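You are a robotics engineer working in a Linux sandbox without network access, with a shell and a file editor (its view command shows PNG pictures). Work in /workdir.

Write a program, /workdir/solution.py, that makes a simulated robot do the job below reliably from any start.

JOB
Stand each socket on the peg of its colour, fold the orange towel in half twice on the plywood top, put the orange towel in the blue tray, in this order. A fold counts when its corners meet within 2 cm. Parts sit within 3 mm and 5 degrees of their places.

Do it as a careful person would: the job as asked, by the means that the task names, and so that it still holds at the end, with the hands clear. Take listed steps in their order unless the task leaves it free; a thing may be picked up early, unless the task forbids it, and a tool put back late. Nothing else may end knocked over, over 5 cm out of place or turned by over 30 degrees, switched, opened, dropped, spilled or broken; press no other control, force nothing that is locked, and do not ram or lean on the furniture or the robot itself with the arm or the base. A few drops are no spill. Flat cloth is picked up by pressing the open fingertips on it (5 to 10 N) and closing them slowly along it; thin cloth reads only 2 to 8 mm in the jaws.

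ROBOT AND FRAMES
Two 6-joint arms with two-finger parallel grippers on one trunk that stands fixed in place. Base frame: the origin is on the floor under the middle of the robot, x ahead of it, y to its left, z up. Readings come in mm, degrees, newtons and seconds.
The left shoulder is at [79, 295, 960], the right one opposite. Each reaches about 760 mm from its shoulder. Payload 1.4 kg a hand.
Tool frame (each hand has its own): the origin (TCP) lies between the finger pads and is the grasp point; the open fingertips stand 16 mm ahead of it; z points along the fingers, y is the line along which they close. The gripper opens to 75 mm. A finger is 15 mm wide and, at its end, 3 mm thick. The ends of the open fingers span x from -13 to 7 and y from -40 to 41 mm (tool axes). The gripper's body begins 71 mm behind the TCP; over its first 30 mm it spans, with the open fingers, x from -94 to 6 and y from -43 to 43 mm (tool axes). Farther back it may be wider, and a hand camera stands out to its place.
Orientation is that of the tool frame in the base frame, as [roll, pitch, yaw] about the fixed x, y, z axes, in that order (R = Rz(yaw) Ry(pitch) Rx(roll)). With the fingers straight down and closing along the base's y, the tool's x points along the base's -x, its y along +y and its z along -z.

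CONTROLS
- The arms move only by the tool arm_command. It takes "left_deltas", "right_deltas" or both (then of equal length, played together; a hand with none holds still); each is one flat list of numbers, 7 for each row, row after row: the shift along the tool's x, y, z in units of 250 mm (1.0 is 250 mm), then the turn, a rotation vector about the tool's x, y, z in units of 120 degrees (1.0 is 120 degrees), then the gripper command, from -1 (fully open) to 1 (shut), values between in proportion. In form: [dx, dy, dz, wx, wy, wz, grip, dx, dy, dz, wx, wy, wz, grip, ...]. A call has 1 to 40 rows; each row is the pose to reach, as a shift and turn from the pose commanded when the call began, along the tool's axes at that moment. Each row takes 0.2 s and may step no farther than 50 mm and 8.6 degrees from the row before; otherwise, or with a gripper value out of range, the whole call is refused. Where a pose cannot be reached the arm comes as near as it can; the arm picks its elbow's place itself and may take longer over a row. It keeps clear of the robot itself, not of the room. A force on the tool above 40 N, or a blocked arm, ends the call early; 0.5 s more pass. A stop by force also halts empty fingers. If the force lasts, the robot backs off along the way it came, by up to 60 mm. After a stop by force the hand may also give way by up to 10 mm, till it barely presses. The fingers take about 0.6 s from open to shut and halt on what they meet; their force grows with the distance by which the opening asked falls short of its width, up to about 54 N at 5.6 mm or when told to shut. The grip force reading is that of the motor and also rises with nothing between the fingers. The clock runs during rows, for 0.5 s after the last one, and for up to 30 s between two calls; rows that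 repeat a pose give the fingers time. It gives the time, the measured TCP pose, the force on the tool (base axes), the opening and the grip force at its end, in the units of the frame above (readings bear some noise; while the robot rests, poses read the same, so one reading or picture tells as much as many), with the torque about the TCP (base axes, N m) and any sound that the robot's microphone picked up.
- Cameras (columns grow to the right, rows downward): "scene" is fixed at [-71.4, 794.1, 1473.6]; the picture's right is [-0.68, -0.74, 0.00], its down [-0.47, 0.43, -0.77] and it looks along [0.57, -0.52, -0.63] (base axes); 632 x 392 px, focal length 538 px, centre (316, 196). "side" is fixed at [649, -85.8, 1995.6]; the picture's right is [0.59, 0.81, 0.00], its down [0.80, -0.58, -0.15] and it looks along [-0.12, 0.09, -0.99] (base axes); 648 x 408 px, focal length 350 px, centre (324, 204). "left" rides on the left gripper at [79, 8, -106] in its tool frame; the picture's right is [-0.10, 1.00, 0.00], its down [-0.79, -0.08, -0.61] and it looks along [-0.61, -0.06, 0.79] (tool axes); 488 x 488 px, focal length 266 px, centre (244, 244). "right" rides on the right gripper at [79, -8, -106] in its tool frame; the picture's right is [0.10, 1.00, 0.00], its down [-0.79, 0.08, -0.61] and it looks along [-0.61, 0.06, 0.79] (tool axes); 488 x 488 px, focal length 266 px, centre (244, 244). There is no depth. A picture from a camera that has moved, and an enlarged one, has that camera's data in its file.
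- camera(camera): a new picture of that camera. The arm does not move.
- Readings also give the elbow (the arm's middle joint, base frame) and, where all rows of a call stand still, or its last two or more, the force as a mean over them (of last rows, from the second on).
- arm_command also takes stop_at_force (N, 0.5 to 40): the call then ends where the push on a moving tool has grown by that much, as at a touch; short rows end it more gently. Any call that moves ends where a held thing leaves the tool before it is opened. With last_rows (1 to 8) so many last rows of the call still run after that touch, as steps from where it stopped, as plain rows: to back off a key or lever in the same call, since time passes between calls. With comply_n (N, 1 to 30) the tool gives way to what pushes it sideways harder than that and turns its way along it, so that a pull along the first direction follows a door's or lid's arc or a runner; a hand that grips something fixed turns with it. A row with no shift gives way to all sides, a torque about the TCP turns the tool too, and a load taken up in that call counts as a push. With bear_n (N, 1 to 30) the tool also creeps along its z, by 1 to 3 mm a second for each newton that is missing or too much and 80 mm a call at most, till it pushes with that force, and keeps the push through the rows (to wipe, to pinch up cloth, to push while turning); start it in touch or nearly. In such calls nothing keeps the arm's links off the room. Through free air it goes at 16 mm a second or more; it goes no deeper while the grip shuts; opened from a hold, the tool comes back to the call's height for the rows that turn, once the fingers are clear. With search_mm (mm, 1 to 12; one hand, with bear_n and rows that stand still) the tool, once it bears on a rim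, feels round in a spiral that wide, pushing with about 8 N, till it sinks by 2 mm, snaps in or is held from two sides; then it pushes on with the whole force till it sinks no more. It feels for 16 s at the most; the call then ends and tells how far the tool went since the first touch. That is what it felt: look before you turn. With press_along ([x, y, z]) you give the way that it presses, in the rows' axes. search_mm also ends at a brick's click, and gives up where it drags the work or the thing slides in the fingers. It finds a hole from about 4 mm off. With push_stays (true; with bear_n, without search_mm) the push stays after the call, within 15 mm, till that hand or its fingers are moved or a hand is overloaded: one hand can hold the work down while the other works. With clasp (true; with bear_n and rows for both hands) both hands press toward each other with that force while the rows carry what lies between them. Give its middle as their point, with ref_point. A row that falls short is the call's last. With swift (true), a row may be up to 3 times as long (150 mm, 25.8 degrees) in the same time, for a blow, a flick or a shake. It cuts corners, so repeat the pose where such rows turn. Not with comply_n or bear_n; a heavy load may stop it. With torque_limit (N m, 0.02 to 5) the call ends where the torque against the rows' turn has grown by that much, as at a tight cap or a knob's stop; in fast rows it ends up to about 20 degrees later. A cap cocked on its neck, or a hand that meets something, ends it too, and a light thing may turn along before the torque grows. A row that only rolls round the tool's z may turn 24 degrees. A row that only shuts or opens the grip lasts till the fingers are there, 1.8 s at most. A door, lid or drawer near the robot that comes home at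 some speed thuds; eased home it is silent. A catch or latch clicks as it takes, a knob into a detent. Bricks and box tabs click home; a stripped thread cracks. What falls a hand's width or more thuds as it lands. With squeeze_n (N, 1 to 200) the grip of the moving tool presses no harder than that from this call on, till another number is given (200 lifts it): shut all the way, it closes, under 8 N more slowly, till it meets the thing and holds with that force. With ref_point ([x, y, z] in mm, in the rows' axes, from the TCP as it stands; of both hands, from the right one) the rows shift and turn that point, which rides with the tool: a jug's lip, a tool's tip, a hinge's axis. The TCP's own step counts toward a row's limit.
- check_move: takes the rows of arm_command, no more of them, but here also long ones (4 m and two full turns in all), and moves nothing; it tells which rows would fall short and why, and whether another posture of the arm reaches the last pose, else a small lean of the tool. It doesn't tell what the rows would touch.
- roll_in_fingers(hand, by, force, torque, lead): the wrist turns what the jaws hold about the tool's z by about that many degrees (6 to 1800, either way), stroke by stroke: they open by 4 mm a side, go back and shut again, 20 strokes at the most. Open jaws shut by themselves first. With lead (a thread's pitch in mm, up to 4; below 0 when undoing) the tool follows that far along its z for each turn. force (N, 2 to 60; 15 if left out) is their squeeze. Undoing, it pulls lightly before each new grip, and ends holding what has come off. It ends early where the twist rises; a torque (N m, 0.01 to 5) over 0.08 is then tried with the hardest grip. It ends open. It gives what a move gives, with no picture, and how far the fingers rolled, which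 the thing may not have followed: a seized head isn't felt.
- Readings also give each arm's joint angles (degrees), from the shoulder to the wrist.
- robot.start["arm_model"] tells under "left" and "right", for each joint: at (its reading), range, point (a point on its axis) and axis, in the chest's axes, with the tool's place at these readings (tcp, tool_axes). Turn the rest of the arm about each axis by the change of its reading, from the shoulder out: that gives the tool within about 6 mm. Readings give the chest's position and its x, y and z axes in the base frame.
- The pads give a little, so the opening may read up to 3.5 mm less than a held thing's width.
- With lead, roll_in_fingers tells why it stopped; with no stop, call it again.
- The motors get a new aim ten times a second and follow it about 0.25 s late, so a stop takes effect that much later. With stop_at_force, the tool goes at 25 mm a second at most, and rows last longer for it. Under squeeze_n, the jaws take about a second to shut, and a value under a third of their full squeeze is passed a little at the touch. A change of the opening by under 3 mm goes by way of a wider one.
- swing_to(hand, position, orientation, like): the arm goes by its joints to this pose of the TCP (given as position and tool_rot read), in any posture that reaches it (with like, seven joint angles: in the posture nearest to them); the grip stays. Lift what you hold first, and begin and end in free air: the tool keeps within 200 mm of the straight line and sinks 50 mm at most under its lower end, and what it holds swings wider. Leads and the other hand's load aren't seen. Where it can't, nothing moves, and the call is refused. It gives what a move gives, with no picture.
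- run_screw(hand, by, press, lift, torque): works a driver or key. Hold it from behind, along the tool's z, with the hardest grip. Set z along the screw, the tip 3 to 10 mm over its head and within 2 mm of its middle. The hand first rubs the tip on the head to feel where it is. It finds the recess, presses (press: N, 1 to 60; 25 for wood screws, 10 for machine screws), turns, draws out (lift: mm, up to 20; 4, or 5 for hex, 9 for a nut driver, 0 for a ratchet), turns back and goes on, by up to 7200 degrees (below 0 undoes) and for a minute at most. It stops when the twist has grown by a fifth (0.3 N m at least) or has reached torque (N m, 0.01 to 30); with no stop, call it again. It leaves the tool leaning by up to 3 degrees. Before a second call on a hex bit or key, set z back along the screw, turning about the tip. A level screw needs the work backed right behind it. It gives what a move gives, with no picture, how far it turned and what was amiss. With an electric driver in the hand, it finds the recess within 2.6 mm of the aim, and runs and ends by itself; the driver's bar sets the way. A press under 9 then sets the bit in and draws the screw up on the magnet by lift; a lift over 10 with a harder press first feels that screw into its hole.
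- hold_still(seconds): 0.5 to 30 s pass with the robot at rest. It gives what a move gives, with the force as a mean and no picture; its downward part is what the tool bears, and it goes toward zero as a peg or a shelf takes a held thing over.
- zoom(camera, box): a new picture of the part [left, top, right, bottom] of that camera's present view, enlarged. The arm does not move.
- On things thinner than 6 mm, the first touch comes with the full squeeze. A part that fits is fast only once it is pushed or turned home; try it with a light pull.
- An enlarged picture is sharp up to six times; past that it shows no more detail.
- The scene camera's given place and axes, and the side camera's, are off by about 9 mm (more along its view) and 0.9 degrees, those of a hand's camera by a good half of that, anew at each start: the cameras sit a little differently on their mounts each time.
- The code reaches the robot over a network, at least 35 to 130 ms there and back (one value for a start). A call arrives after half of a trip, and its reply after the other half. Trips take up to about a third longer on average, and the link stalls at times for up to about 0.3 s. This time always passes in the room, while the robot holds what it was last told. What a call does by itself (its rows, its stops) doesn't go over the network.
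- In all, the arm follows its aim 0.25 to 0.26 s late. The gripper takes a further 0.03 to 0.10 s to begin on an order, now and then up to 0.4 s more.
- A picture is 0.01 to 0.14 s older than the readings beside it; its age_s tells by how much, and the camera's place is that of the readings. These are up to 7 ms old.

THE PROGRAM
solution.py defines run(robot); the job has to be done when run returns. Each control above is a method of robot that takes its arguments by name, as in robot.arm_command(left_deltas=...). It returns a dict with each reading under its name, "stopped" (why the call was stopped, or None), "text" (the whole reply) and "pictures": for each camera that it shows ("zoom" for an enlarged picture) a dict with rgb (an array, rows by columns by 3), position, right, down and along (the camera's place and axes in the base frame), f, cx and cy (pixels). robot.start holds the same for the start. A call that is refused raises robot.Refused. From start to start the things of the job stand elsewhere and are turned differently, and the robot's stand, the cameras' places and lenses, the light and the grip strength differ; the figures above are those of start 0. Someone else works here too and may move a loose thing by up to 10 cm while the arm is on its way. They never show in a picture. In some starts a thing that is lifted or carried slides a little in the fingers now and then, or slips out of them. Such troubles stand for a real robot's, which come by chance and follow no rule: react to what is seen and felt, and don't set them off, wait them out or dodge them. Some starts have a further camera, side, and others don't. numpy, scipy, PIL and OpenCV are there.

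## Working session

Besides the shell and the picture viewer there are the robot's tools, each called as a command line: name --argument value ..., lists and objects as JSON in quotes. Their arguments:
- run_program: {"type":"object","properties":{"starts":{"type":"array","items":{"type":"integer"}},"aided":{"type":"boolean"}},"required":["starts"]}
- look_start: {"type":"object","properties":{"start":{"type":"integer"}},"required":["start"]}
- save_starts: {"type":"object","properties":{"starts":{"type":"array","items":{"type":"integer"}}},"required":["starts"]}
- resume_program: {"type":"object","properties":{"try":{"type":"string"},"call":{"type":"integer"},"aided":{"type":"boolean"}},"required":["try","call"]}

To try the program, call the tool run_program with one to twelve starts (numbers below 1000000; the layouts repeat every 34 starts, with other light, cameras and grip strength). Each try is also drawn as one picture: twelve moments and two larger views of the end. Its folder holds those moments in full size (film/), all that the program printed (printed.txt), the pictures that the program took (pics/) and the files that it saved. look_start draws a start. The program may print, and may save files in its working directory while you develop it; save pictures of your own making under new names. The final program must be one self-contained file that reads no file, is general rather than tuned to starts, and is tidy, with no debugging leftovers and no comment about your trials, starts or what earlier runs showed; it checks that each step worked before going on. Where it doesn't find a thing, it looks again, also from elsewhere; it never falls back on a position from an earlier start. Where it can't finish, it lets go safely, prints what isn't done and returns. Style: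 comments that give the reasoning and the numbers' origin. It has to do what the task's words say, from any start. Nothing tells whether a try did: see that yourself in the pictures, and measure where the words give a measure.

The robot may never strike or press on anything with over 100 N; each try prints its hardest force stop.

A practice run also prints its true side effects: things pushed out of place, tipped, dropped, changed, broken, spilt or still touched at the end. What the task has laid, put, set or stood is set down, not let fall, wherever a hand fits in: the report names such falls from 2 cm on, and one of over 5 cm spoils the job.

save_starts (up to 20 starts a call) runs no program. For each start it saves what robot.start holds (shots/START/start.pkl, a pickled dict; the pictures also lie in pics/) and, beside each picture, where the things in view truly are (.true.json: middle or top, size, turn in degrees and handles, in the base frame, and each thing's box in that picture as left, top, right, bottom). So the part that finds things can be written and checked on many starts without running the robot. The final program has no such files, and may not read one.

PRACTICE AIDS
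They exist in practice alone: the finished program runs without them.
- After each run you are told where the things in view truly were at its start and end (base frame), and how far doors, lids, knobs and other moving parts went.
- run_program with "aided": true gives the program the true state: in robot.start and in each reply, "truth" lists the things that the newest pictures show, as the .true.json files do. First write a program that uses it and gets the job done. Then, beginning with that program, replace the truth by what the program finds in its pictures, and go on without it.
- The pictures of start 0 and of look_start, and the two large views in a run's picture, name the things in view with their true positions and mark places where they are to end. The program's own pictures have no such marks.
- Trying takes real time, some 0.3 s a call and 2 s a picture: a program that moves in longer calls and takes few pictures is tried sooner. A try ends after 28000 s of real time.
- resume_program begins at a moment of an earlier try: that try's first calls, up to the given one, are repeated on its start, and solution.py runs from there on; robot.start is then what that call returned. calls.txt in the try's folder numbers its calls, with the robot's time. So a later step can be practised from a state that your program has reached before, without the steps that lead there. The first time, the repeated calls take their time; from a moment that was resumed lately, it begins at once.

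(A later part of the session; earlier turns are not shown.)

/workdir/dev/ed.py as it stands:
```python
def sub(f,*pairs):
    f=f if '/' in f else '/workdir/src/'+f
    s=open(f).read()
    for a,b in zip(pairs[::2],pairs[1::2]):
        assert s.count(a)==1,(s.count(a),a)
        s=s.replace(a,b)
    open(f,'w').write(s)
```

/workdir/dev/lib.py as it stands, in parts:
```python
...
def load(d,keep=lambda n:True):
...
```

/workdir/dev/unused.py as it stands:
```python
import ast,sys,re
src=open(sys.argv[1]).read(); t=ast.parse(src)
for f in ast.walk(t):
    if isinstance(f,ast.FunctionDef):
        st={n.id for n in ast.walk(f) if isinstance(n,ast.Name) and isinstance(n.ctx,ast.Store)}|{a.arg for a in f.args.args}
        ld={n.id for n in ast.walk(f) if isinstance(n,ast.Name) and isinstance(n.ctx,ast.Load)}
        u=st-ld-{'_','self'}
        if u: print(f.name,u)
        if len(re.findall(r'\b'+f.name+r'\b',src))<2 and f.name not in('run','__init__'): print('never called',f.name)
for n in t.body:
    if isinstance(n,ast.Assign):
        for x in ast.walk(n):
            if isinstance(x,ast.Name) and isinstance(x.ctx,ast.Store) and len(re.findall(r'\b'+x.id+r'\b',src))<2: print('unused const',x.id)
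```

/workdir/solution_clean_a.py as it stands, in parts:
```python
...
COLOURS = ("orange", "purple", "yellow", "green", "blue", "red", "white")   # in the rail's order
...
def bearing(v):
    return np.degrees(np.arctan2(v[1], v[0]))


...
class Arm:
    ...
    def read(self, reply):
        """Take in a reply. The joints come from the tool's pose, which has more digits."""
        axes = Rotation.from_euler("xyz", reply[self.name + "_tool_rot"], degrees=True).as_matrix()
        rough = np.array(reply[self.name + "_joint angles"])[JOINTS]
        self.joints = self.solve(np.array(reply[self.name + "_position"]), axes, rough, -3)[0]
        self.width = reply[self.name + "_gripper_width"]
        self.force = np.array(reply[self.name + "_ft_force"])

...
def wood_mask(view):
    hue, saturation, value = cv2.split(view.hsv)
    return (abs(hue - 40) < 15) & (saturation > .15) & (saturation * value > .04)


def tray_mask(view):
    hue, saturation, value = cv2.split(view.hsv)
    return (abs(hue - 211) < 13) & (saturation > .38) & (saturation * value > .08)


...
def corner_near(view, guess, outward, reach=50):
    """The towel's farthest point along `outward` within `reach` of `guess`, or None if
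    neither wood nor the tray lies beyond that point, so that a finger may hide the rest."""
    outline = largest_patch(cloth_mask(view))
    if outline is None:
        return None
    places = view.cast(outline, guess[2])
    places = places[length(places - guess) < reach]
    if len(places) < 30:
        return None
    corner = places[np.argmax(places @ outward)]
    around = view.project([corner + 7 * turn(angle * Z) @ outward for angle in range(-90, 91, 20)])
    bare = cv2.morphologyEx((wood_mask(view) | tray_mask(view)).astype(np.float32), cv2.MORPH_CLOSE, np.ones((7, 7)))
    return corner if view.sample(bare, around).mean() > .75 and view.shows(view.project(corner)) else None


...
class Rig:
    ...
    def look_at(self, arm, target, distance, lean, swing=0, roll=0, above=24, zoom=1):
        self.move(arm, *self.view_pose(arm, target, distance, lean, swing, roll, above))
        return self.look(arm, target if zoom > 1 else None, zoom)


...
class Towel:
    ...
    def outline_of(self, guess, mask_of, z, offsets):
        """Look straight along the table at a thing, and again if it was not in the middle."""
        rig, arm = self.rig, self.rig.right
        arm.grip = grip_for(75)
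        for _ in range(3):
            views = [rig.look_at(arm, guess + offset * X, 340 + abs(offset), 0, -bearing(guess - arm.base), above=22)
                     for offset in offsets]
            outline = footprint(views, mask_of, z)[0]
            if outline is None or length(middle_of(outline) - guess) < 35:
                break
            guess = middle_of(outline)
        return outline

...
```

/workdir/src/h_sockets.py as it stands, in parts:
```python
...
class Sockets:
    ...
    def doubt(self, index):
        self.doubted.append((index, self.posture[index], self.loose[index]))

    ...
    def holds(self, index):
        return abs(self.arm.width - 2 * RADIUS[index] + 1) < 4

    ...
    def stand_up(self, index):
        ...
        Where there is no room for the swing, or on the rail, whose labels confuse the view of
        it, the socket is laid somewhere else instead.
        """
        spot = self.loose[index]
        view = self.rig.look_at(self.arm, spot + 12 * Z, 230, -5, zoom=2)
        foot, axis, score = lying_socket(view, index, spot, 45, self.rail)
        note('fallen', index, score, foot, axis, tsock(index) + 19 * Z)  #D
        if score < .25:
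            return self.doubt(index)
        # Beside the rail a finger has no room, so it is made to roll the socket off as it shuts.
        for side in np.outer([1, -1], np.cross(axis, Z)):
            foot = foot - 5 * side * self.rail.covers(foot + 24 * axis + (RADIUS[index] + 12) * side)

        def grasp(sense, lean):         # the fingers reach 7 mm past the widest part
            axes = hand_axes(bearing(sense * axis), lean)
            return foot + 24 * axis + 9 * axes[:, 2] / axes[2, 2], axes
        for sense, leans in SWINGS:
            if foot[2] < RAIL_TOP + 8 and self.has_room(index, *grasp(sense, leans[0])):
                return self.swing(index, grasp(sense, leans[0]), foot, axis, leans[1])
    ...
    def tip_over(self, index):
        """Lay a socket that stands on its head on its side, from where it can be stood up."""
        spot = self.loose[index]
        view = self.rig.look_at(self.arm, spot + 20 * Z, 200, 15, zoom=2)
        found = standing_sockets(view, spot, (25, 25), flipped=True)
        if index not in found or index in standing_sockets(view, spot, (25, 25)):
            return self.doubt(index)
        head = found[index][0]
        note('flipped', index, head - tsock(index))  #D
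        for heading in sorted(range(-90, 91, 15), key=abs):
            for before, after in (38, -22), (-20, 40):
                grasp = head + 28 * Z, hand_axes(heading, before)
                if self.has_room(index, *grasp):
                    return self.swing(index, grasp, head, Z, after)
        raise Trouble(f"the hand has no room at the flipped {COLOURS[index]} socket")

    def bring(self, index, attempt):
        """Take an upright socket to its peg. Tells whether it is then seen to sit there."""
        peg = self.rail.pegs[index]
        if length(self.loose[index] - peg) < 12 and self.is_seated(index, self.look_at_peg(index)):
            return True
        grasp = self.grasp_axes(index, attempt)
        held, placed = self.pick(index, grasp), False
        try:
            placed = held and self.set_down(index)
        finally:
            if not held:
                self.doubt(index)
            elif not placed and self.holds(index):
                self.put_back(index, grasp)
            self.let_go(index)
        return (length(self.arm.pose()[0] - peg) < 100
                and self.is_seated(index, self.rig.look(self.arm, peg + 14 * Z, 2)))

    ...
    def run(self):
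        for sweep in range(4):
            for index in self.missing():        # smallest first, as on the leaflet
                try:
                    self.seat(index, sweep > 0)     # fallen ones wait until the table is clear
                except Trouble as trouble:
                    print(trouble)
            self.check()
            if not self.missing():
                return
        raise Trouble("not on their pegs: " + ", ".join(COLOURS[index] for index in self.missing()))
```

run_program --starts '[233,234,235,236,237,238,239,240,241,242,243,244]'

```text
start 233: the program ran to its end; ended at 389 s after 278 calls; force stops 0; side effects: none; picture: runs/028_start233/film.png
truly, at the start (base frame, mm): orange banded socket middle [321.0, 479.0, 754.0], turned -12.0 degrees; purple banded socket middle [266.0, 457.0, 754.0], turned 174.0 degrees; yellow banded socket middle [284.0, 237.0, 754.0], turned -36.0 degrees; green banded socket middle [417.0, 496.0, 754.0], turned 84.0 degrees; blue banded socket middle [259.0, 366.0, 754.0], turned -110.0 degrees; red banded socket middle [343.0, 184.0, 754.0], turned 171.0 degrees; white banded socket middle [278.0, 180.0, 754.0], turned -150.0 degrees; orange towel middle [430.0, -35.0, 736.0], its own corners [[250.0, 129.0, 736.0], [295.0, -238.0, 736.0], [610.0, -200.0, 736.0], [564.0, 167.0, 736.0]], 99% lying open; plywood top top [480.0, -20.0, 735.0], turned -90.0 degrees; blue tray top [504.0, -396.0, 739.0], turned -87.0 degrees; socket set leaflet middle [614.0, 394.0, 868.0], turned -91.0 degrees
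truly, at the end (base frame, mm): orange banded socket middle [454.0, 429.0, 766.0], turned -29.0 degrees; purple banded socket middle [454.0, 395.0, 766.0], turned 127.0 degrees; yellow banded socket middle [455.0, 359.0, 766.0], turned -11.0 degrees; green banded socket middle [454.0, 322.0, 766.0], turned 57.0 degrees; blue banded socket middle [454.0, 285.0, 766.0], turned -132.0 degrees; red banded socket middle [454.0, 245.0, 766.0], turned -175.0 degrees; white banded socket middle [453.0, 202.0, 766.0], turned -134.0 degrees; orange towel middle [499.0, -399.0, 743.0], its own corners [[559.0, -299.0, 741.0], [563.0, -298.0, 742.0], [563.0, -301.0, 747.0], [564.0, -304.0, 740.0]], 26% lying open; plywood top top [480.0, -20.0, 735.0], turned -90.0 degrees; blue tray top [504.0, -396.0, 739.0], turned -87.0 degrees; blue tray middle [504.0, -396.0, 750.0], turned -87.0 degrees; socket set leaflet middle [614.0, 394.0, 868.0], turned -91.0 degrees
The job is done.

start 234: the program ran to its end; ended at 484 s after 311 calls; force stops 0; side effects: none; picture: runs/028_start234/film.png
truly, at the start (base frame, mm): orange banded socket middle [518.0, 356.0, 754.0], turned 124.0 degrees; purple banded socket middle [478.0, 170.0, 754.0], turned -9.0 degrees; yellow banded socket middle [392.0, 391.0, 754.0], turned 153.0 degrees; green banded socket middle [468.0, 113.0, 754.0], turned 100.0 degrees; blue banded socket middle [544.0, 290.0, 754.0], turned -159.0 degrees; red banded socket middle [513.0, 500.0, 754.0], turned -94.0 degrees; white banded socket middle [475.0, 297.0, 754.0], turned -9.0 degrees; orange towel middle [580.0, -85.0, 736.0], its own corners [[400.0, 79.0, 736.0], [445.0, -288.0, 736.0], [760.0, -250.0, 736.0],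 [714.0, 117.0, 736.0]], 99% lying open; plywood top top [630.0, -70.0, 735.0], turned -90.0 degrees; blue tray top [672.0, -467.0, 739.0], turned -77.0 degrees
truly, at the end (base frame, mm): orange banded socket middle [604.0, 380.0, 766.0], turned 123.0 degrees; purple banded socket middle [604.0, 345.0, 766.0], turned -19.0 degrees; yellow banded socket middle [604.0, 308.0, 766.0], turned 138.0 degrees; green banded socket middle [604.0, 272.0, 766.0], turned 121.0 degrees; blue banded socket middle [605.0, 233.0, 766.0], turned -162.0 degrees; red banded socket middle [604.0, 195.0, 766.0], turned -125.0 degrees; white banded socket middle [604.0, 152.0, 766.0], turned -24.0 degrees; orange towel middle [648.0, -467.0, 743.0], its own corners [[718.0, -374.0, 741.0], [719.0, -371.0, 743.0], [719.0, -375.0, 746.0], [722.0, -377.0, 740.0]], 26% lying open; plywood top top [630.0, -70.0, 735.0], turned -90.0 degrees; blue tray top [672.0, -467.0, 739.0], turned -77.0 degrees
The job is done.

start 235: the program ran to its end; ended at 399 s after 268 calls; force stops 0; side effects: none; picture: runs/028_start235/film.png
truly, at the start (base frame, mm): orange banded socket middle [445.0, 84.0, 754.0], turned -158.0 degrees; purple banded socket middle [404.0, 274.0, 754.0], turned -34.0 degrees; yellow banded socket middle [453.0, 198.0, 754.0], turned -175.0 degrees; green banded socket middle [453.0, 311.0, 754.0], turned 16.0 degrees; blue banded socket middle [352.0, 329.0, 754.0], turned -91.0 degrees; red banded socket middle [459.0, 262.0, 754.0], turned 76.0 degrees; white banded socket middle [375.0, 172.0, 754.0], turned 19.0 degrees; orange towel middle [530.0, -135.0, 736.0], its own corners [[350.0, 29.0, 736.0], [394.0, -338.0, 736.0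], [710.0, -300.0, 736.0], [664.0, 67.0, 736.0]], 99% lying open; plywood top top [580.0, -120.0, 735.0], turned -90.0 degrees; blue tray top [500.0, -510.0, 739.0], turned -79.0 degrees
truly, at the end (base frame, mm): orange banded socket middle [553.0, 329.0, 766.0], turned -131.0 degrees; purple banded socket middle [554.0, 295.0, 766.0], turned -71.0 degrees; yellow banded socket middle [554.0, 259.0, 766.0], turned -165.0 degrees; green banded socket middle [554.0, 222.0, 766.0], turned -13.0 degrees; blue banded socket middle [554.0, 184.0, 766.0], turned -111.0 degrees; red banded socket middle [554.0, 145.0, 766.0], turned 66.0 degrees; white banded socket middle [553.0, 102.0, 766.0], turned -11.0 degrees; orange towel middle [508.0, -514.0, 743.0], its own corners [[556.0, -408.0, 741.0], [563.0, -408.0, 741.0], [563.0, -410.0, 746.0], [559.0, -412.0, 740.0]], 26% lying open; plywood top top [580.0, -120.0, 735.0], turned -90.0 degrees; blue tray top [500.0, -510.0, 739.0], turned -79.0 degrees; blue tray middle [500.0, -510.0, 750.0], turned -79.0 degrees
The job is done.

start 236: the program ran to its end; ended at 384 s after 252 calls; force stops 0; side effects: none; picture: runs/028_start236/film.png
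truly, at the start (base frame, mm): orange banded socket middle [349.0, 224.0, 754.0], turned 126.0 degrees; purple banded socket middle [421.0, 323.0, 754.0], turned -10.0 degrees; yellow banded socket middle [499.0, 488.0, 754.0], turned -129.0 degrees; green banded socket middle [334.0, 471.0, 754.0], turned 85.0 degrees; blue banded socket middle [437.0, 208.0, 754.0], turned -47.0 degrees; red banded socket middle [374.0, 378.0, 754.0], turned 50.0 degrees; white banded socket middle [373.0, 285.0, 754.0], turned -17.0 degrees; orange towel middle [480.0, -35.0, 736.0], its own corners [[300.0, 129.0, 736.0], [345.0, -238.0, 736.0], [660.0, -200.0, 736.0], [614.0, 167.0, 736.0]], 99% lying open; plywood top top [530.0, -20.0, 735.0], turned -90.0 degrees; blue tray top [577.0, -395.0, 739.0], turned -79.0 degrees; socket set leaflet middle [684.0, 385.0, 868.0], turned -90.0 degrees
truly, at the end (base frame, mm): orange banded socket middle [504.0, 429.0, 766.0], turned 157.0 degrees; purple banded socket middle [504.0, 394.0, 766.0], turned -2.0 degrees; yellow banded socket middle [504.0, 359.0, 766.0], turned -165.0 degrees; green banded socket middle [504.0, 323.0, 766.0], turned 55.0 degrees; blue banded socket middle [504.0, 283.0, 766.0], turned -56.0 degrees; red banded socket middle [504.0, 243.0, 766.0], turned 28.0 degrees; white banded socket middle [504.0, 202.0, 766.0], turned -27.0 degrees; orange towel middle [568.0, -400.0, 743.0], its own corners [[630.0, -300.0, 741.0], [630.0, -299.0, 743.0], [630.0, -301.0, 746.0], [635.0, -305.0, 740.0]], 26% lying open; plywood top top [530.0, -20.0, 735.0], turned -90.0 degrees; blue tray top [577.0, -395.0, 739.0], turned -79.0 degrees; blue tray middle [577.0, -395.0, 750.0], turned -79.0 degrees; socket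 set leaflet middle [684.0, 385.0, 868.0], turned -90.0 degrees
The job is done.

start 237: the program ran to its end; ended at 414 s after 261 calls; force stops 0; side effects: none; picture: runs/028_start237/film.png
truly, at the start (base frame, mm): orange banded socket middle [352.0, 437.0, 754.0], turned -166.0 degrees; purple banded socket middle [416.0, 259.0, 754.0], turned -177.0 degrees; yellow banded socket middle [390.0, 311.0, 754.0], turned 178.0 degrees; green banded socket middle [456.0, 426.0, 754.0], turned 55.0 degrees; blue banded socket middle [364.0, 218.0, 754.0], turned -103.0 degrees; red banded socket middle [541.0, 609.0, 754.0], turned 51.0 degrees; white banded socket middle [372.0, 371.0, 754.0], turned 24.0 degrees; orange towel middle [530.0, 15.0, 736.0], its own corners [[350.0, 179.0, 736.0], [395.0, -188.0, 736.0], [710.0, -150.0, 736.0], [664.0, 217.0, 736.0]], 99% lying open; plywood top top [580.0, 30.0, 735.0], turned -90.0 degrees; blue tray top [506.0, -380.0, 739.0], turned -88.0 degrees
truly, at the end (base frame, mm): orange banded socket middle [555.0, 478.0, 766.0], turned -169.0 degrees; purple banded socket middle [554.0, 445.0, 766.0], turned -155.0 degrees; yellow banded socket middle [554.0, 409.0, 766.0], turned -168.0 degrees; green banded socket middle [554.0, 373.0, 766.0], turned 46.0 degrees; blue banded socket middle [554.0, 334.0, 766.0], turned -84.0 degrees; red banded socket middle [554.0, 295.0, 766.0], turned 19.0 degrees; white banded socket middle [554.0, 253.0, 766.0], turned 5.0 degrees; orange towel middle [501.0, -370.0, 743.0], its own corners [[571.0, -283.0, 741.0], [579.0, -278.0, 741.0], [576.0, -279.0, 743.0], [575.0, -286.0, 740.0]], 26% lying open; plywood top top [580.0, 30.0, 735.0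], turned -90.0 degrees; blue tray top [506.0, -380.0, 739.0], turned -88.0 degrees; blue tray middle [506.0, -380.0, 750.0], turned -88.0 degrees
The job is done.

start 238: the program ran to its end; ended at 393 s after 244 calls; force stops 0; side effects: none; picture: runs/028_start238/film.png
truly, at the start (base frame, mm): orange banded socket middle [354.0, 391.0, 754.0], turned 40.0 degrees; purple banded socket middle [463.0, 305.0, 754.0], turned -70.0 degrees; yellow banded socket middle [406.0, 165.0, 754.0], turned 175.0 degrees; green banded socket middle [435.0, 350.0, 754.0], turned -17.0 degrees; blue banded socket middle [372.0, 215.0, 754.0], turned 150.0 degrees; red banded socket middle [399.0, 481.0, 754.0], turned -172.0 degrees; white banded socket middle [436.0, 412.0, 754.0], turned -25.0 degrees; orange towel middle [530.0, -35.0, 736.0], its own corners [[350.0, 129.0, 736.0], [395.0, -238.0, 736.0], [710.0, -200.0, 736.0], [664.0, 167.0, 736.0]], 99% lying open; plywood top top [580.0, -20.0, 735.0], turned -90.0 degrees; blue tray top [621.0, -439.0, 739.0], turned -87.0 degrees; socket set leaflet middle [705.0, 391.0, 868.0], turned -89.0 degrees
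truly, at the end (base frame, mm): orange banded socket middle [553.0, 429.0, 766.0], turned 39.0 degrees; purple banded socket middle [553.0, 395.0, 766.0], turned -59.0 degrees; yellow banded socket middle [553.0, 359.0, 766.0], turned -156.0 degrees; green banded socket middle [554.0, 322.0, 766.0], turned -22.0 degrees; blue banded socket middle [554.0, 284.0, 766.0], turned 164.0 degrees; red banded socket middle [554.0, 245.0, 766.0], turned 154.0 degrees; white banded socket middle [554.0, 202.0, 766.0], turned -52.0 degrees; orange towel middle [608.0, -439.0, 743.0], its own corners [[694.0, -359.0, 742.0], [692.0, -355.0, 742.0], [690.0, -357.0, 745.0], [692.0, -360.0, 740.0]], 26% lying open; plywood top top [580.0, -20.0, 735.0], turned -90.0 degrees; blue tray top [621.0, -439.0, 739.0], turned -87.0 degrees; blue tray middle [621.0, -439.0, 750.0], turned -87.0 degrees; socket set leaflet middle [705.0, 391.0, 868.0], turned -89.0 degrees
The job is done.

start 239: the program ran to its end; ended at 451 s after 269 calls; force stops 0; side effects: none; picture: runs/028_start239/film.png
truly, at the start (base frame, mm): orange banded socket middle [438.0, 337.0, 754.0], turned -89.0 degrees; purple banded socket middle [406.0, 266.0, 754.0], turned 160.0 degrees; yellow banded socket middle [514.0, 394.0, 754.0], turned -169.0 degrees; green banded socket middle [535.0, 225.0, 754.0], turned -122.0 degrees; blue banded socket middle [474.0, 550.0, 754.0], turned 178.0 degrees; red banded socket middle [522.0, 310.0, 754.0], turned -94.0 degrees; white banded socket middle [530.0, 502.0, 754.0], turned -23.0 degrees; orange towel middle [580.0, 15.0, 736.0], its own corners [[400.0, 179.0, 736.0], [445.0, -188.0, 736.0], [760.0, -150.0, 736.0],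 [714.0, 217.0, 736.0]], 99% lying open; plywood top top [630.0, 30.0, 735.0], turned -90.0 degrees; blue tray top [576.0, -365.0, 739.0], turned -92.0 degrees
truly, at the end (base frame, mm): orange banded socket middle [604.0, 479.0, 766.0], turned -75.0 degrees; purple banded socket middle [604.0, 444.0, 766.0], turned -179.0 degrees; yellow banded socket middle [604.0, 408.0, 766.0], turned -169.0 degrees; green banded socket middle [605.0, 372.0, 766.0], turned -102.0 degrees; blue banded socket middle [604.0, 334.0, 766.0], turned 150.0 degrees; red banded socket middle [604.0, 295.0, 766.0], turned -96.0 degrees; white banded socket middle [604.0, 252.0, 766.0], turned -50.0 degrees; orange towel middle [574.0, -367.0, 743.0], its own corners [[659.0, -288.0, 741.0], [661.0, -288.0, 742.0], [659.0, -288.0, 744.0], [662.0, -292.0, 740.0]], 26% lying open; plywood top top [630.0, 30.0, 735.0], turned -90.0 degrees; blue tray top [576.0, -365.0, 739.0], turned -92.0 degrees; blue tray middle [576.0, -365.0, 750.0], turned -92.0 degrees
The job is done.

start 240: the program ran to its end; ended at 431 s after 259 calls; force stops 0; side effects: none; picture: runs/028_start240/film.png
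truly, at the start (base frame, mm): orange banded socket middle [388.0, 375.0, 754.0], turned 93.0 degrees; purple banded socket middle [527.0, 425.0, 754.0], turned -3.0 degrees; yellow banded socket middle [383.0, 291.0, 754.0], turned -177.0 degrees; green banded socket middle [458.0, 490.0, 754.0], turned 8.0 degrees; blue banded socket middle [427.0, 203.0, 754.0], turned -83.0 degrees; red banded socket middle [462.0, 424.0, 754.0], turned -93.0 degrees; white banded socket middle [469.0, 318.0, 754.0], turned -150.0 degrees; orange towel middle [563.0, 11.0, 736.0], its own corners [[383.0, 175.0, 736.0], [428.0, -192.0, 736.0], [744.0, -154.0, 736.0], [697.0, 214.0, 736.0]], 99% lying open; plywood top top [630.0, 30.0, 735.0], turned -90.0 degrees; blue tray top [523.0, -377.0, 739.0], turned -92.0 degrees; socket set leaflet middle [757.0, 441.0, 868.0], turned -88.0 degrees
truly, at the end (base frame, mm): orange banded socket middle [604.0, 479.0, 766.0], turned 98.0 degrees; purple banded socket middle [605.0, 445.0, 766.0], turned -2.0 degrees; yellow banded socket middle [604.0, 409.0, 766.0], turned -168.0 degrees; green banded socket middle [605.0, 372.0, 766.0], turned -10.0 degrees; blue banded socket middle [604.0, 334.0, 766.0], turned -65.0 degrees; red banded socket middle [604.0, 295.0, 766.0], turned -111.0 degrees; white banded socket middle [604.0, 252.0, 766.0], turned -156.0 degrees; orange towel middle [515.0, -374.0, 743.0], its own corners [[592.0, -292.0, 741.0], [605.0, -292.0, 740.0], [603.0, -292.0, 743.0], [595.0, -295.0, 740.0]], 27% lying open; plywood top top [630.0, 30.0, 735.0], turned -90.0 degrees; blue tray top [523.0, -377.0, 739.0], turned -92.0 degrees; blue tray middle [523.0, -377.0, 750.0], turned -92.0 degrees
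The job is done.

start 241: the program ran to its end; ended at 378 s after 241 calls; force stops 0; side effects: none; picture: runs/028_start241/film.png
truly, at the start (base frame, mm): orange banded socket middle [325.0, 280.0, 754.0], turned -61.0 degrees; purple banded socket middle [420.0, 410.0, 754.0], turned 162.0 degrees; yellow banded socket middle [353.0, 348.0, 754.0], turned -1.0 degrees; green banded socket middle [430.0, 209.0, 754.0], turned -9.0 degrees; blue banded socket middle [347.0, 504.0, 754.0], turned 27.0 degrees; red banded socket middle [337.0, 167.0, 754.0], turned -95.0 degrees; white banded socket middle [443.0, 497.0, 754.0], turned 82.0 degrees; orange towel middle [480.0, -35.0, 736.0], its own corners [[300.0, 129.0, 736.0], [345.0, -238.0, 736.0], [660.0, -200.0, 736.0], [614.0, 167.0, 736.0]], 99% lying open; plywood top top [530.0, -20.0, 735.0], turned -90.0 degrees; blue tray top [501.0, -416.0, 739.0], turned -107.0 degrees; socket set leaflet middle [684.0, 385.0, 868.0], turned -90.0 degrees
truly, at the end (base frame, mm): orange banded socket middle [504.0, 428.0, 766.0], turned -41.0 degrees; purple banded socket middle [504.0, 395.0, 766.0], turned 157.0 degrees; yellow banded socket middle [504.0, 358.0, 766.0], turned -2.0 degrees; green banded socket middle [504.0, 322.0, 766.0], turned 6.0 degrees; blue banded socket middle [505.0, 284.0, 766.0], turned -11.0 degrees; red banded socket middle [504.0, 245.0, 766.0], turned -76.0 degrees; white banded socket middle [504.0, 202.0, 766.0], turned 42.0 degrees; orange towel middle [492.0, -414.0, 743.0], its own corners [[590.0, -351.0, 741.0], [593.0, -351.0, 742.0], [591.0, -352.0, 744.0], [591.0, -354.0, 740.0]], 26% lying open; plywood top top [530.0, -20.0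, 735.0], turned -90.0 degrees; blue tray top [501.0, -416.0, 739.0], turned -107.0 degrees; blue tray middle [501.0, -416.0, 750.0], turned -107.0 degrees; socket set leaflet middle [684.0, 385.0, 868.0], turned -90.0 degrees
The job is done.

start 242: the program ran to its end; ended at 417 s after 258 calls; force stops 0; side effects: none; picture: runs/028_start242/film.png
truly, at the start (base frame, mm): orange banded socket middle [489.0, 423.0, 754.0], turned -162.0 degrees; purple banded socket middle [463.0, 214.0, 754.0], turned -61.0 degrees; yellow banded socket middle [515.0, 231.0, 754.0], turned 33.0 degrees; green banded socket middle [427.0, 420.0, 754.0], turned -121.0 degrees; blue banded socket middle [504.0, 359.0, 754.0], turned 17.0 degrees; red banded socket middle [505.0, 489.0, 754.0], turned 119.0 degrees; white banded socket middle [417.0, 343.0, 754.0], turned 33.0 degrees; orange towel middle [580.0, 15.0, 736.0], its own corners [[400.0, 179.0, 736.0], [445.0, -188.0, 736.0], [760.0, -150.0, 736.0], [714.0, 217.0, 736.0]], 99% lying open; plywood top top [630.0, 30.0, 735.0], turned -90.0 degrees; blue tray top [571.0, -385.0, 739.0], turned -104.0 degrees
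truly, at the end (base frame, mm): orange banded socket middle [605.0, 479.0, 766.0], turned -160.0 degrees; purple banded socket middle [604.0, 444.0, 766.0], turned -34.0 degrees; yellow banded socket middle [604.0, 408.0, 766.0], turned 51.0 degrees; green banded socket middle [604.0, 372.0, 766.0], turned -133.0 degrees; blue banded socket middle [605.0, 334.0, 766.0], turned 14.0 degrees; red banded socket middle [604.0, 295.0, 766.0], turned 98.0 degrees; white banded socket middle [603.0, 252.0, 766.0], turned 22.0 degrees; orange towel middle [558.0, -391.0, 743.0], its own corners [[654.0, -326.0, 741.0], [656.0, -323.0, 742.0], [654.0, -325.0, 744.0], [656.0, -329.0, 740.0]], 26% lying open; plywood top top [630.0, 30.0, 735.0], turned -90.0 degrees; blue tray top [571.0, -385.0, 739.0], turned -104.0 degrees; blue tray middle [571.0, -385.0, 750.0], turned -104.0 degrees
The job is done.

start 243: the program ran to its end; ended at 420 s after 265 calls; force stops 0; side effects: none; picture: runs/028_start243/film.png
truly, at the start (base frame, mm): orange banded socket middle [442.0, 241.0, 754.0], turned 121.0 degrees; purple banded socket middle [446.0, 399.0, 754.0], turned -100.0 degrees; yellow banded socket middle [395.0, 208.0, 754.0], turned -178.0 degrees; green banded socket middle [574.0, 497.0, 754.0], turned 84.0 degrees; blue banded socket middle [449.0, 168.0, 754.0], turned 169.0 degrees; red banded socket middle [382.0, 436.0, 754.0], turned -177.0 degrees; white banded socket middle [443.0, 499.0, 754.0], turned 2.0 degrees; orange towel middle [530.0, -35.0, 736.0], its own corners [[350.0, 129.0, 736.0], [395.0, -238.0, 736.0], [710.0, -200.0, 736.0], [664.0, 167.0, 736.0]], 99% lying open; plywood top top [580.0, -20.0, 735.0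], turned -90.0 degrees; blue tray top [564.0, -414.0, 739.0], turned -75.0 degrees
truly, at the end (base frame, mm): orange banded socket middle [553.0, 429.0, 766.0], turned 145.0 degrees; purple banded socket middle [555.0, 394.0, 766.0], turned -103.0 degrees; yellow banded socket middle [553.0, 359.0, 766.0], turned -156.0 degrees; green banded socket middle [554.0, 321.0, 766.0], turned 67.0 degrees; blue banded socket middle [554.0, 285.0, 766.0], turned -173.0 degrees; red banded socket middle [554.0, 245.0, 766.0], turned 155.0 degrees; white banded socket middle [554.0, 203.0, 766.0], turned -38.0 degrees; orange towel middle [550.0, -410.0, 743.0], its own corners [[600.0, -305.0, 741.0], [600.0, -303.0, 743.0], [599.0, -305.0, 745.0], [604.0, -307.0, 740.0]], 26% lying open; plywood top top [580.0, -20.0, 735.0], turned -90.0 degrees; blue tray top [564.0, -414.0, 739.0], turned -75.0 degrees; blue tray middle [564.0, -414.0, 750.0], turned -75.0 degrees
The job is done.

start 244: the program ran to its end; ended at 449 s after 278 calls; force stops 0; side effects: none; picture: runs/028_start244/film.png
truly, at the start (base frame, mm): orange banded socket middle [476.0, 207.0, 754.0], turned 57.0 degrees; purple banded socket middle [467.0, 310.0, 754.0], turned -86.0 degrees; yellow banded socket middle [485.0, 259.0, 754.0], turned 163.0 degrees; green banded socket middle [551.0, 442.0, 754.0], turned 42.0 degrees; blue banded socket middle [402.0, 256.0, 754.0], turned -127.0 degrees; red banded socket middle [530.0, 131.0, 754.0], turned 172.0 degrees; white banded socket middle [433.0, 120.0, 754.0], turned 86.0 degrees; orange towel middle [580.0, -85.0, 736.0], its own corners [[400.0, 79.0, 736.0], [445.0, -288.0, 736.0], [760.0, -250.0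, 736.0], [714.0, 117.0, 736.0]], 99% lying open; plywood top top [630.0, -70.0, 735.0], turned -90.0 degrees; blue tray top [539.0, -454.0, 739.0], turned -90.0 degrees
truly, at the end (base frame, mm): orange banded socket middle [604.0, 379.0, 766.0], turned 80.0 degrees; purple banded socket middle [605.0, 345.0, 766.0], turned -83.0 degrees; yellow banded socket middle [604.0, 308.0, 766.0], turned 170.0 degrees; green banded socket middle [605.0, 272.0, 766.0], turned 23.0 degrees; blue banded socket middle [604.0, 234.0, 766.0], turned -122.0 degrees; red banded socket middle [604.0, 195.0, 766.0], turned 157.0 degrees; white banded socket middle [604.0, 152.0, 766.0], turned 93.0 degrees; orange towel middle [537.0, -463.0, 743.0], its own corners [[613.0, -376.0, 741.0], [614.0, -371.0, 742.0], [612.0, -373.0, 745.0], [615.0, -379.0, 740.0]], 25% lying open; plywood top top [630.0, -70.0, 735.0], turned -90.0 degrees; blue tray top [539.0, -454.0, 739.0], turned -90.0 degrees; blue tray middle [539.0, -454.0, 750.0], turned -90.0 degrees
The job is done.
```

View /workdir/runs/028_start234/film.png

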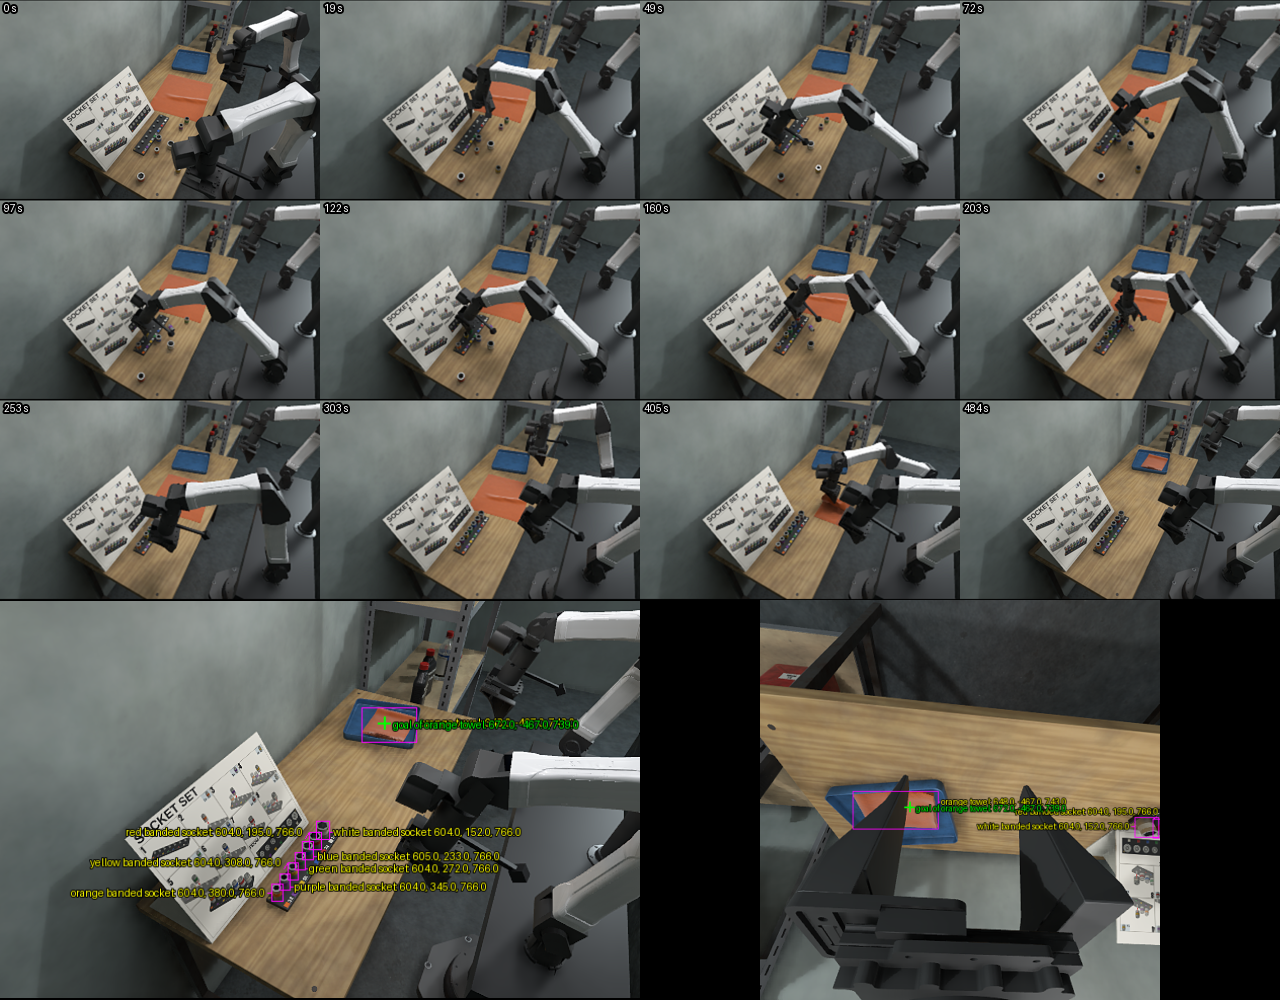

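```bash
cd /workdir && python3 - <<'E'
import pickle
c=pickle.load(open('runs/028_start234/calls.pkl','rb'))
print(type(c), len(c))
x=c if isinstance(c,list) else list(c.items())
print(str(x[1])[:600])
E
grep -h -v -E "^[0-9]+ [0-9.]+ s [a-z_]+$" runs/028_*/calls.txt | head; cat runs/028_*/printed.txt | sort | uniq -c
```

```text
     12 The job is done.Traceback (most recent call last):
  File "<stdin>", line 2, in <module>
FileNotFoundError: [Errno 2] No such file or directory: 'runs/028_start234/calls.pkl'
```

```bash
cd /workdir && ls -la runs/028_start234 runs/027_start215 | head -30; head -5 runs/028_start234/calls.txt; ls runs/028_start234/pics | head -8; cat runs/028_start234/pics/$(ls runs/028_start234/pics | grep json | sed -n 20p); df -h /workdir | tail -1
```

```text
runs/027_start215:
total 46456
drwxr-xr-x   4 agent agent     4096 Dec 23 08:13 .
drwxr-xr-x 202 agent agent     4096 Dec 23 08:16 ..
-rw-r--r--   1 agent agent   370792 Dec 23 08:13 calls.pkl
-rw-r--r--   1 agent agent     5391 Jan  1  1970 calls.txt
drwxr-xr-x   2 agent agent     4096 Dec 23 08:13 film
-rw-r--r--   1 agent agent  1638320 Jan  1  1970 film.png
-rw-r--r--   1 agent agent 45430068 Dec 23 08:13 log.pkl
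-rw-r--r--   1 agent agent     3121 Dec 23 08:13 out.txt
drwxr-xr-x   2 agent agent     4096 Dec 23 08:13 pics
-rw-r--r--   1 agent agent        0 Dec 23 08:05 printed.txt
-rw-r--r--   1 agent agent    97167 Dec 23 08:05 solution.py

runs/028_start234:
total 1576
drwxr-xr-x   4 agent agent    4096 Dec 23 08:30 .
drwxr-xr-x 202 agent agent    4096 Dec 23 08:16 ..
-rw-r--r--   1 agent agent    6799 Jan  1  1970 calls.txt
drwxr-xr-x   2 agent agent    4096 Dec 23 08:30 film
-rw-r--r--   1 agent agent 1492619 Jan  1  1970 film.png
drwxr-xr-x   2 agent agent    4096 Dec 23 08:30 pics
-rw-r--r--   1 agent agent      17 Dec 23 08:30 printed.txt
-rw-r--r--   1 agent agent   89318 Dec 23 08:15 solution.py
1 3.8 s arm_command
2 3.9 s camera
3 5.1 s arm_command
4 10.3 s arm_command
5 10.4 s zoom
000_left.json
000_left.png
000_right.json
000_right.png
000_scene.json
000_scene.png
000_side.json
000_side.png
{"position": [482.7, 370.3, 865.7], "right": [-0.0586, 0.9969, 0.0521], "down": [0.403, -0.0241, 0.9148], "along": [0.9133, 0.0746, -0.4004], "f": 532.3, "cx": 260.0, "cy": 378.0, "age_s": 0.028}/dev/vda        252G   18G   64G  22% /
```

```bash
cd /workdir && python3 - <<'E'
exec(open('/workdir/dev/ed.py').read())
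sub('src/h_sockets.py','''            elif not placed and self.holds(index):
''','''            elif not self.holds(index):
                print(f"Setback: the {COLOURS[index]} socket has slipped from the fingers.")
            elif not placed:
''',
'''            return self.doubt(index)
        # Beside the rail''','''            return self.doubt(index)
        print(f"Setback: the {COLOURS[index]} socket lies on its side.")
        # Beside the rail''',
'''        head = found[index][0]
''','''        print(f"Setback: the {COLOURS[index]} socket stands on its head.")
        head = found[index][0]
''',
'print(trouble)','print(f"Setback: {trouble}.")')
sub('src/i_towel.py','print(trouble)','print(f"Setback: {trouble}.")',
'''            views = [rig.look_at(arm, guess + offset * X, 340 + abs(offset), 0, -bearing(guess - arm.base), above=22)
''','''            swing = -bearing(guess - arm.base)
            views = [rig.look_at(arm, guess + offset * X, 340 + abs(offset), 0, swing, above=22)
''')
sub('src/d_towelview.py','''    bare = cv2.morphologyEx((wood_mask(view) | tray_mask(view)).astype(np.float32), cv2.MORPH_CLOSE, np.ones((7, 7)))
''','''    bare = (wood_mask(view) | tray_mask(view)).astype(np.float32)
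    bare = cv2.morphologyEx(bare, cv2.MORPH_CLOSE, np.ones((7, 7)))
''')
E
bash dev/mk.sh e17.py && bash dev/mockall.sh 22 23 2>&1 | tail -3; bash dev/final.sh; python3 dev/unused.py solution.py; diff solution_clean_a.py solution.py; cp solution.py solution_clean_b.py
```

```text
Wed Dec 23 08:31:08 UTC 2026
22 0 126 check {0, 1, 2, 3, 4, 5, 6} 212 inside [394.4 217.7 247.9 424.6] 234 inside [-36.7 -27.6 -37.4 -28. ]
23 0 127 check {0, 1, 2, 3, 4, 5, 6} 213 inside [486.8 307.5 293.6 472.9] 235 inside [-35.2 -46.6 -35.3 -47.2]
 1777 11626 89649 solution.py
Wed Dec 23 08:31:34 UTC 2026
665c665,666
<     bare = cv2.morphologyEx((wood_mask(view) | tray_mask(view)).astype(np.float32), cv2.MORPH_CLOSE, np.ones((7, 7)))
---
>     bare = (wood_mask(view) | tray_mask(view)).astype(np.float32)
>     bare = cv2.morphologyEx(bare, cv2.MORPH_CLOSE, np.ones((7, 7)))
1362a1364
>         print(f"Setback: the {COLOURS[index]} socket lies on its side.")
1388a1391
>         print(f"Setback: the {COLOURS[index]} socket stands on its head.")
1409c1412,1414
<             elif not placed and self.holds(index):
---
>             elif not self.holds(index):
>                 print(f"Setback: the {COLOURS[index]} socket has slipped from the fingers.")
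>             elif not placed:
1450c1455
<                     print(trouble)
---
>                     print(f"Setback: {trouble}.")
1482c1487,1488
<             views = [rig.look_at(arm, guess + offset * X, 340 + abs(offset), 0, -bearing(guess - arm.base), above=22)
---
>             swing = -bearing(guess - arm.base)
>             views = [rig.look_at(arm, guess + offset * X, 340 + abs(offset), 0, swing, above=22)
1711c1717
<             print(trouble)
---
>             print(f"Setback: {trouble}.")
```

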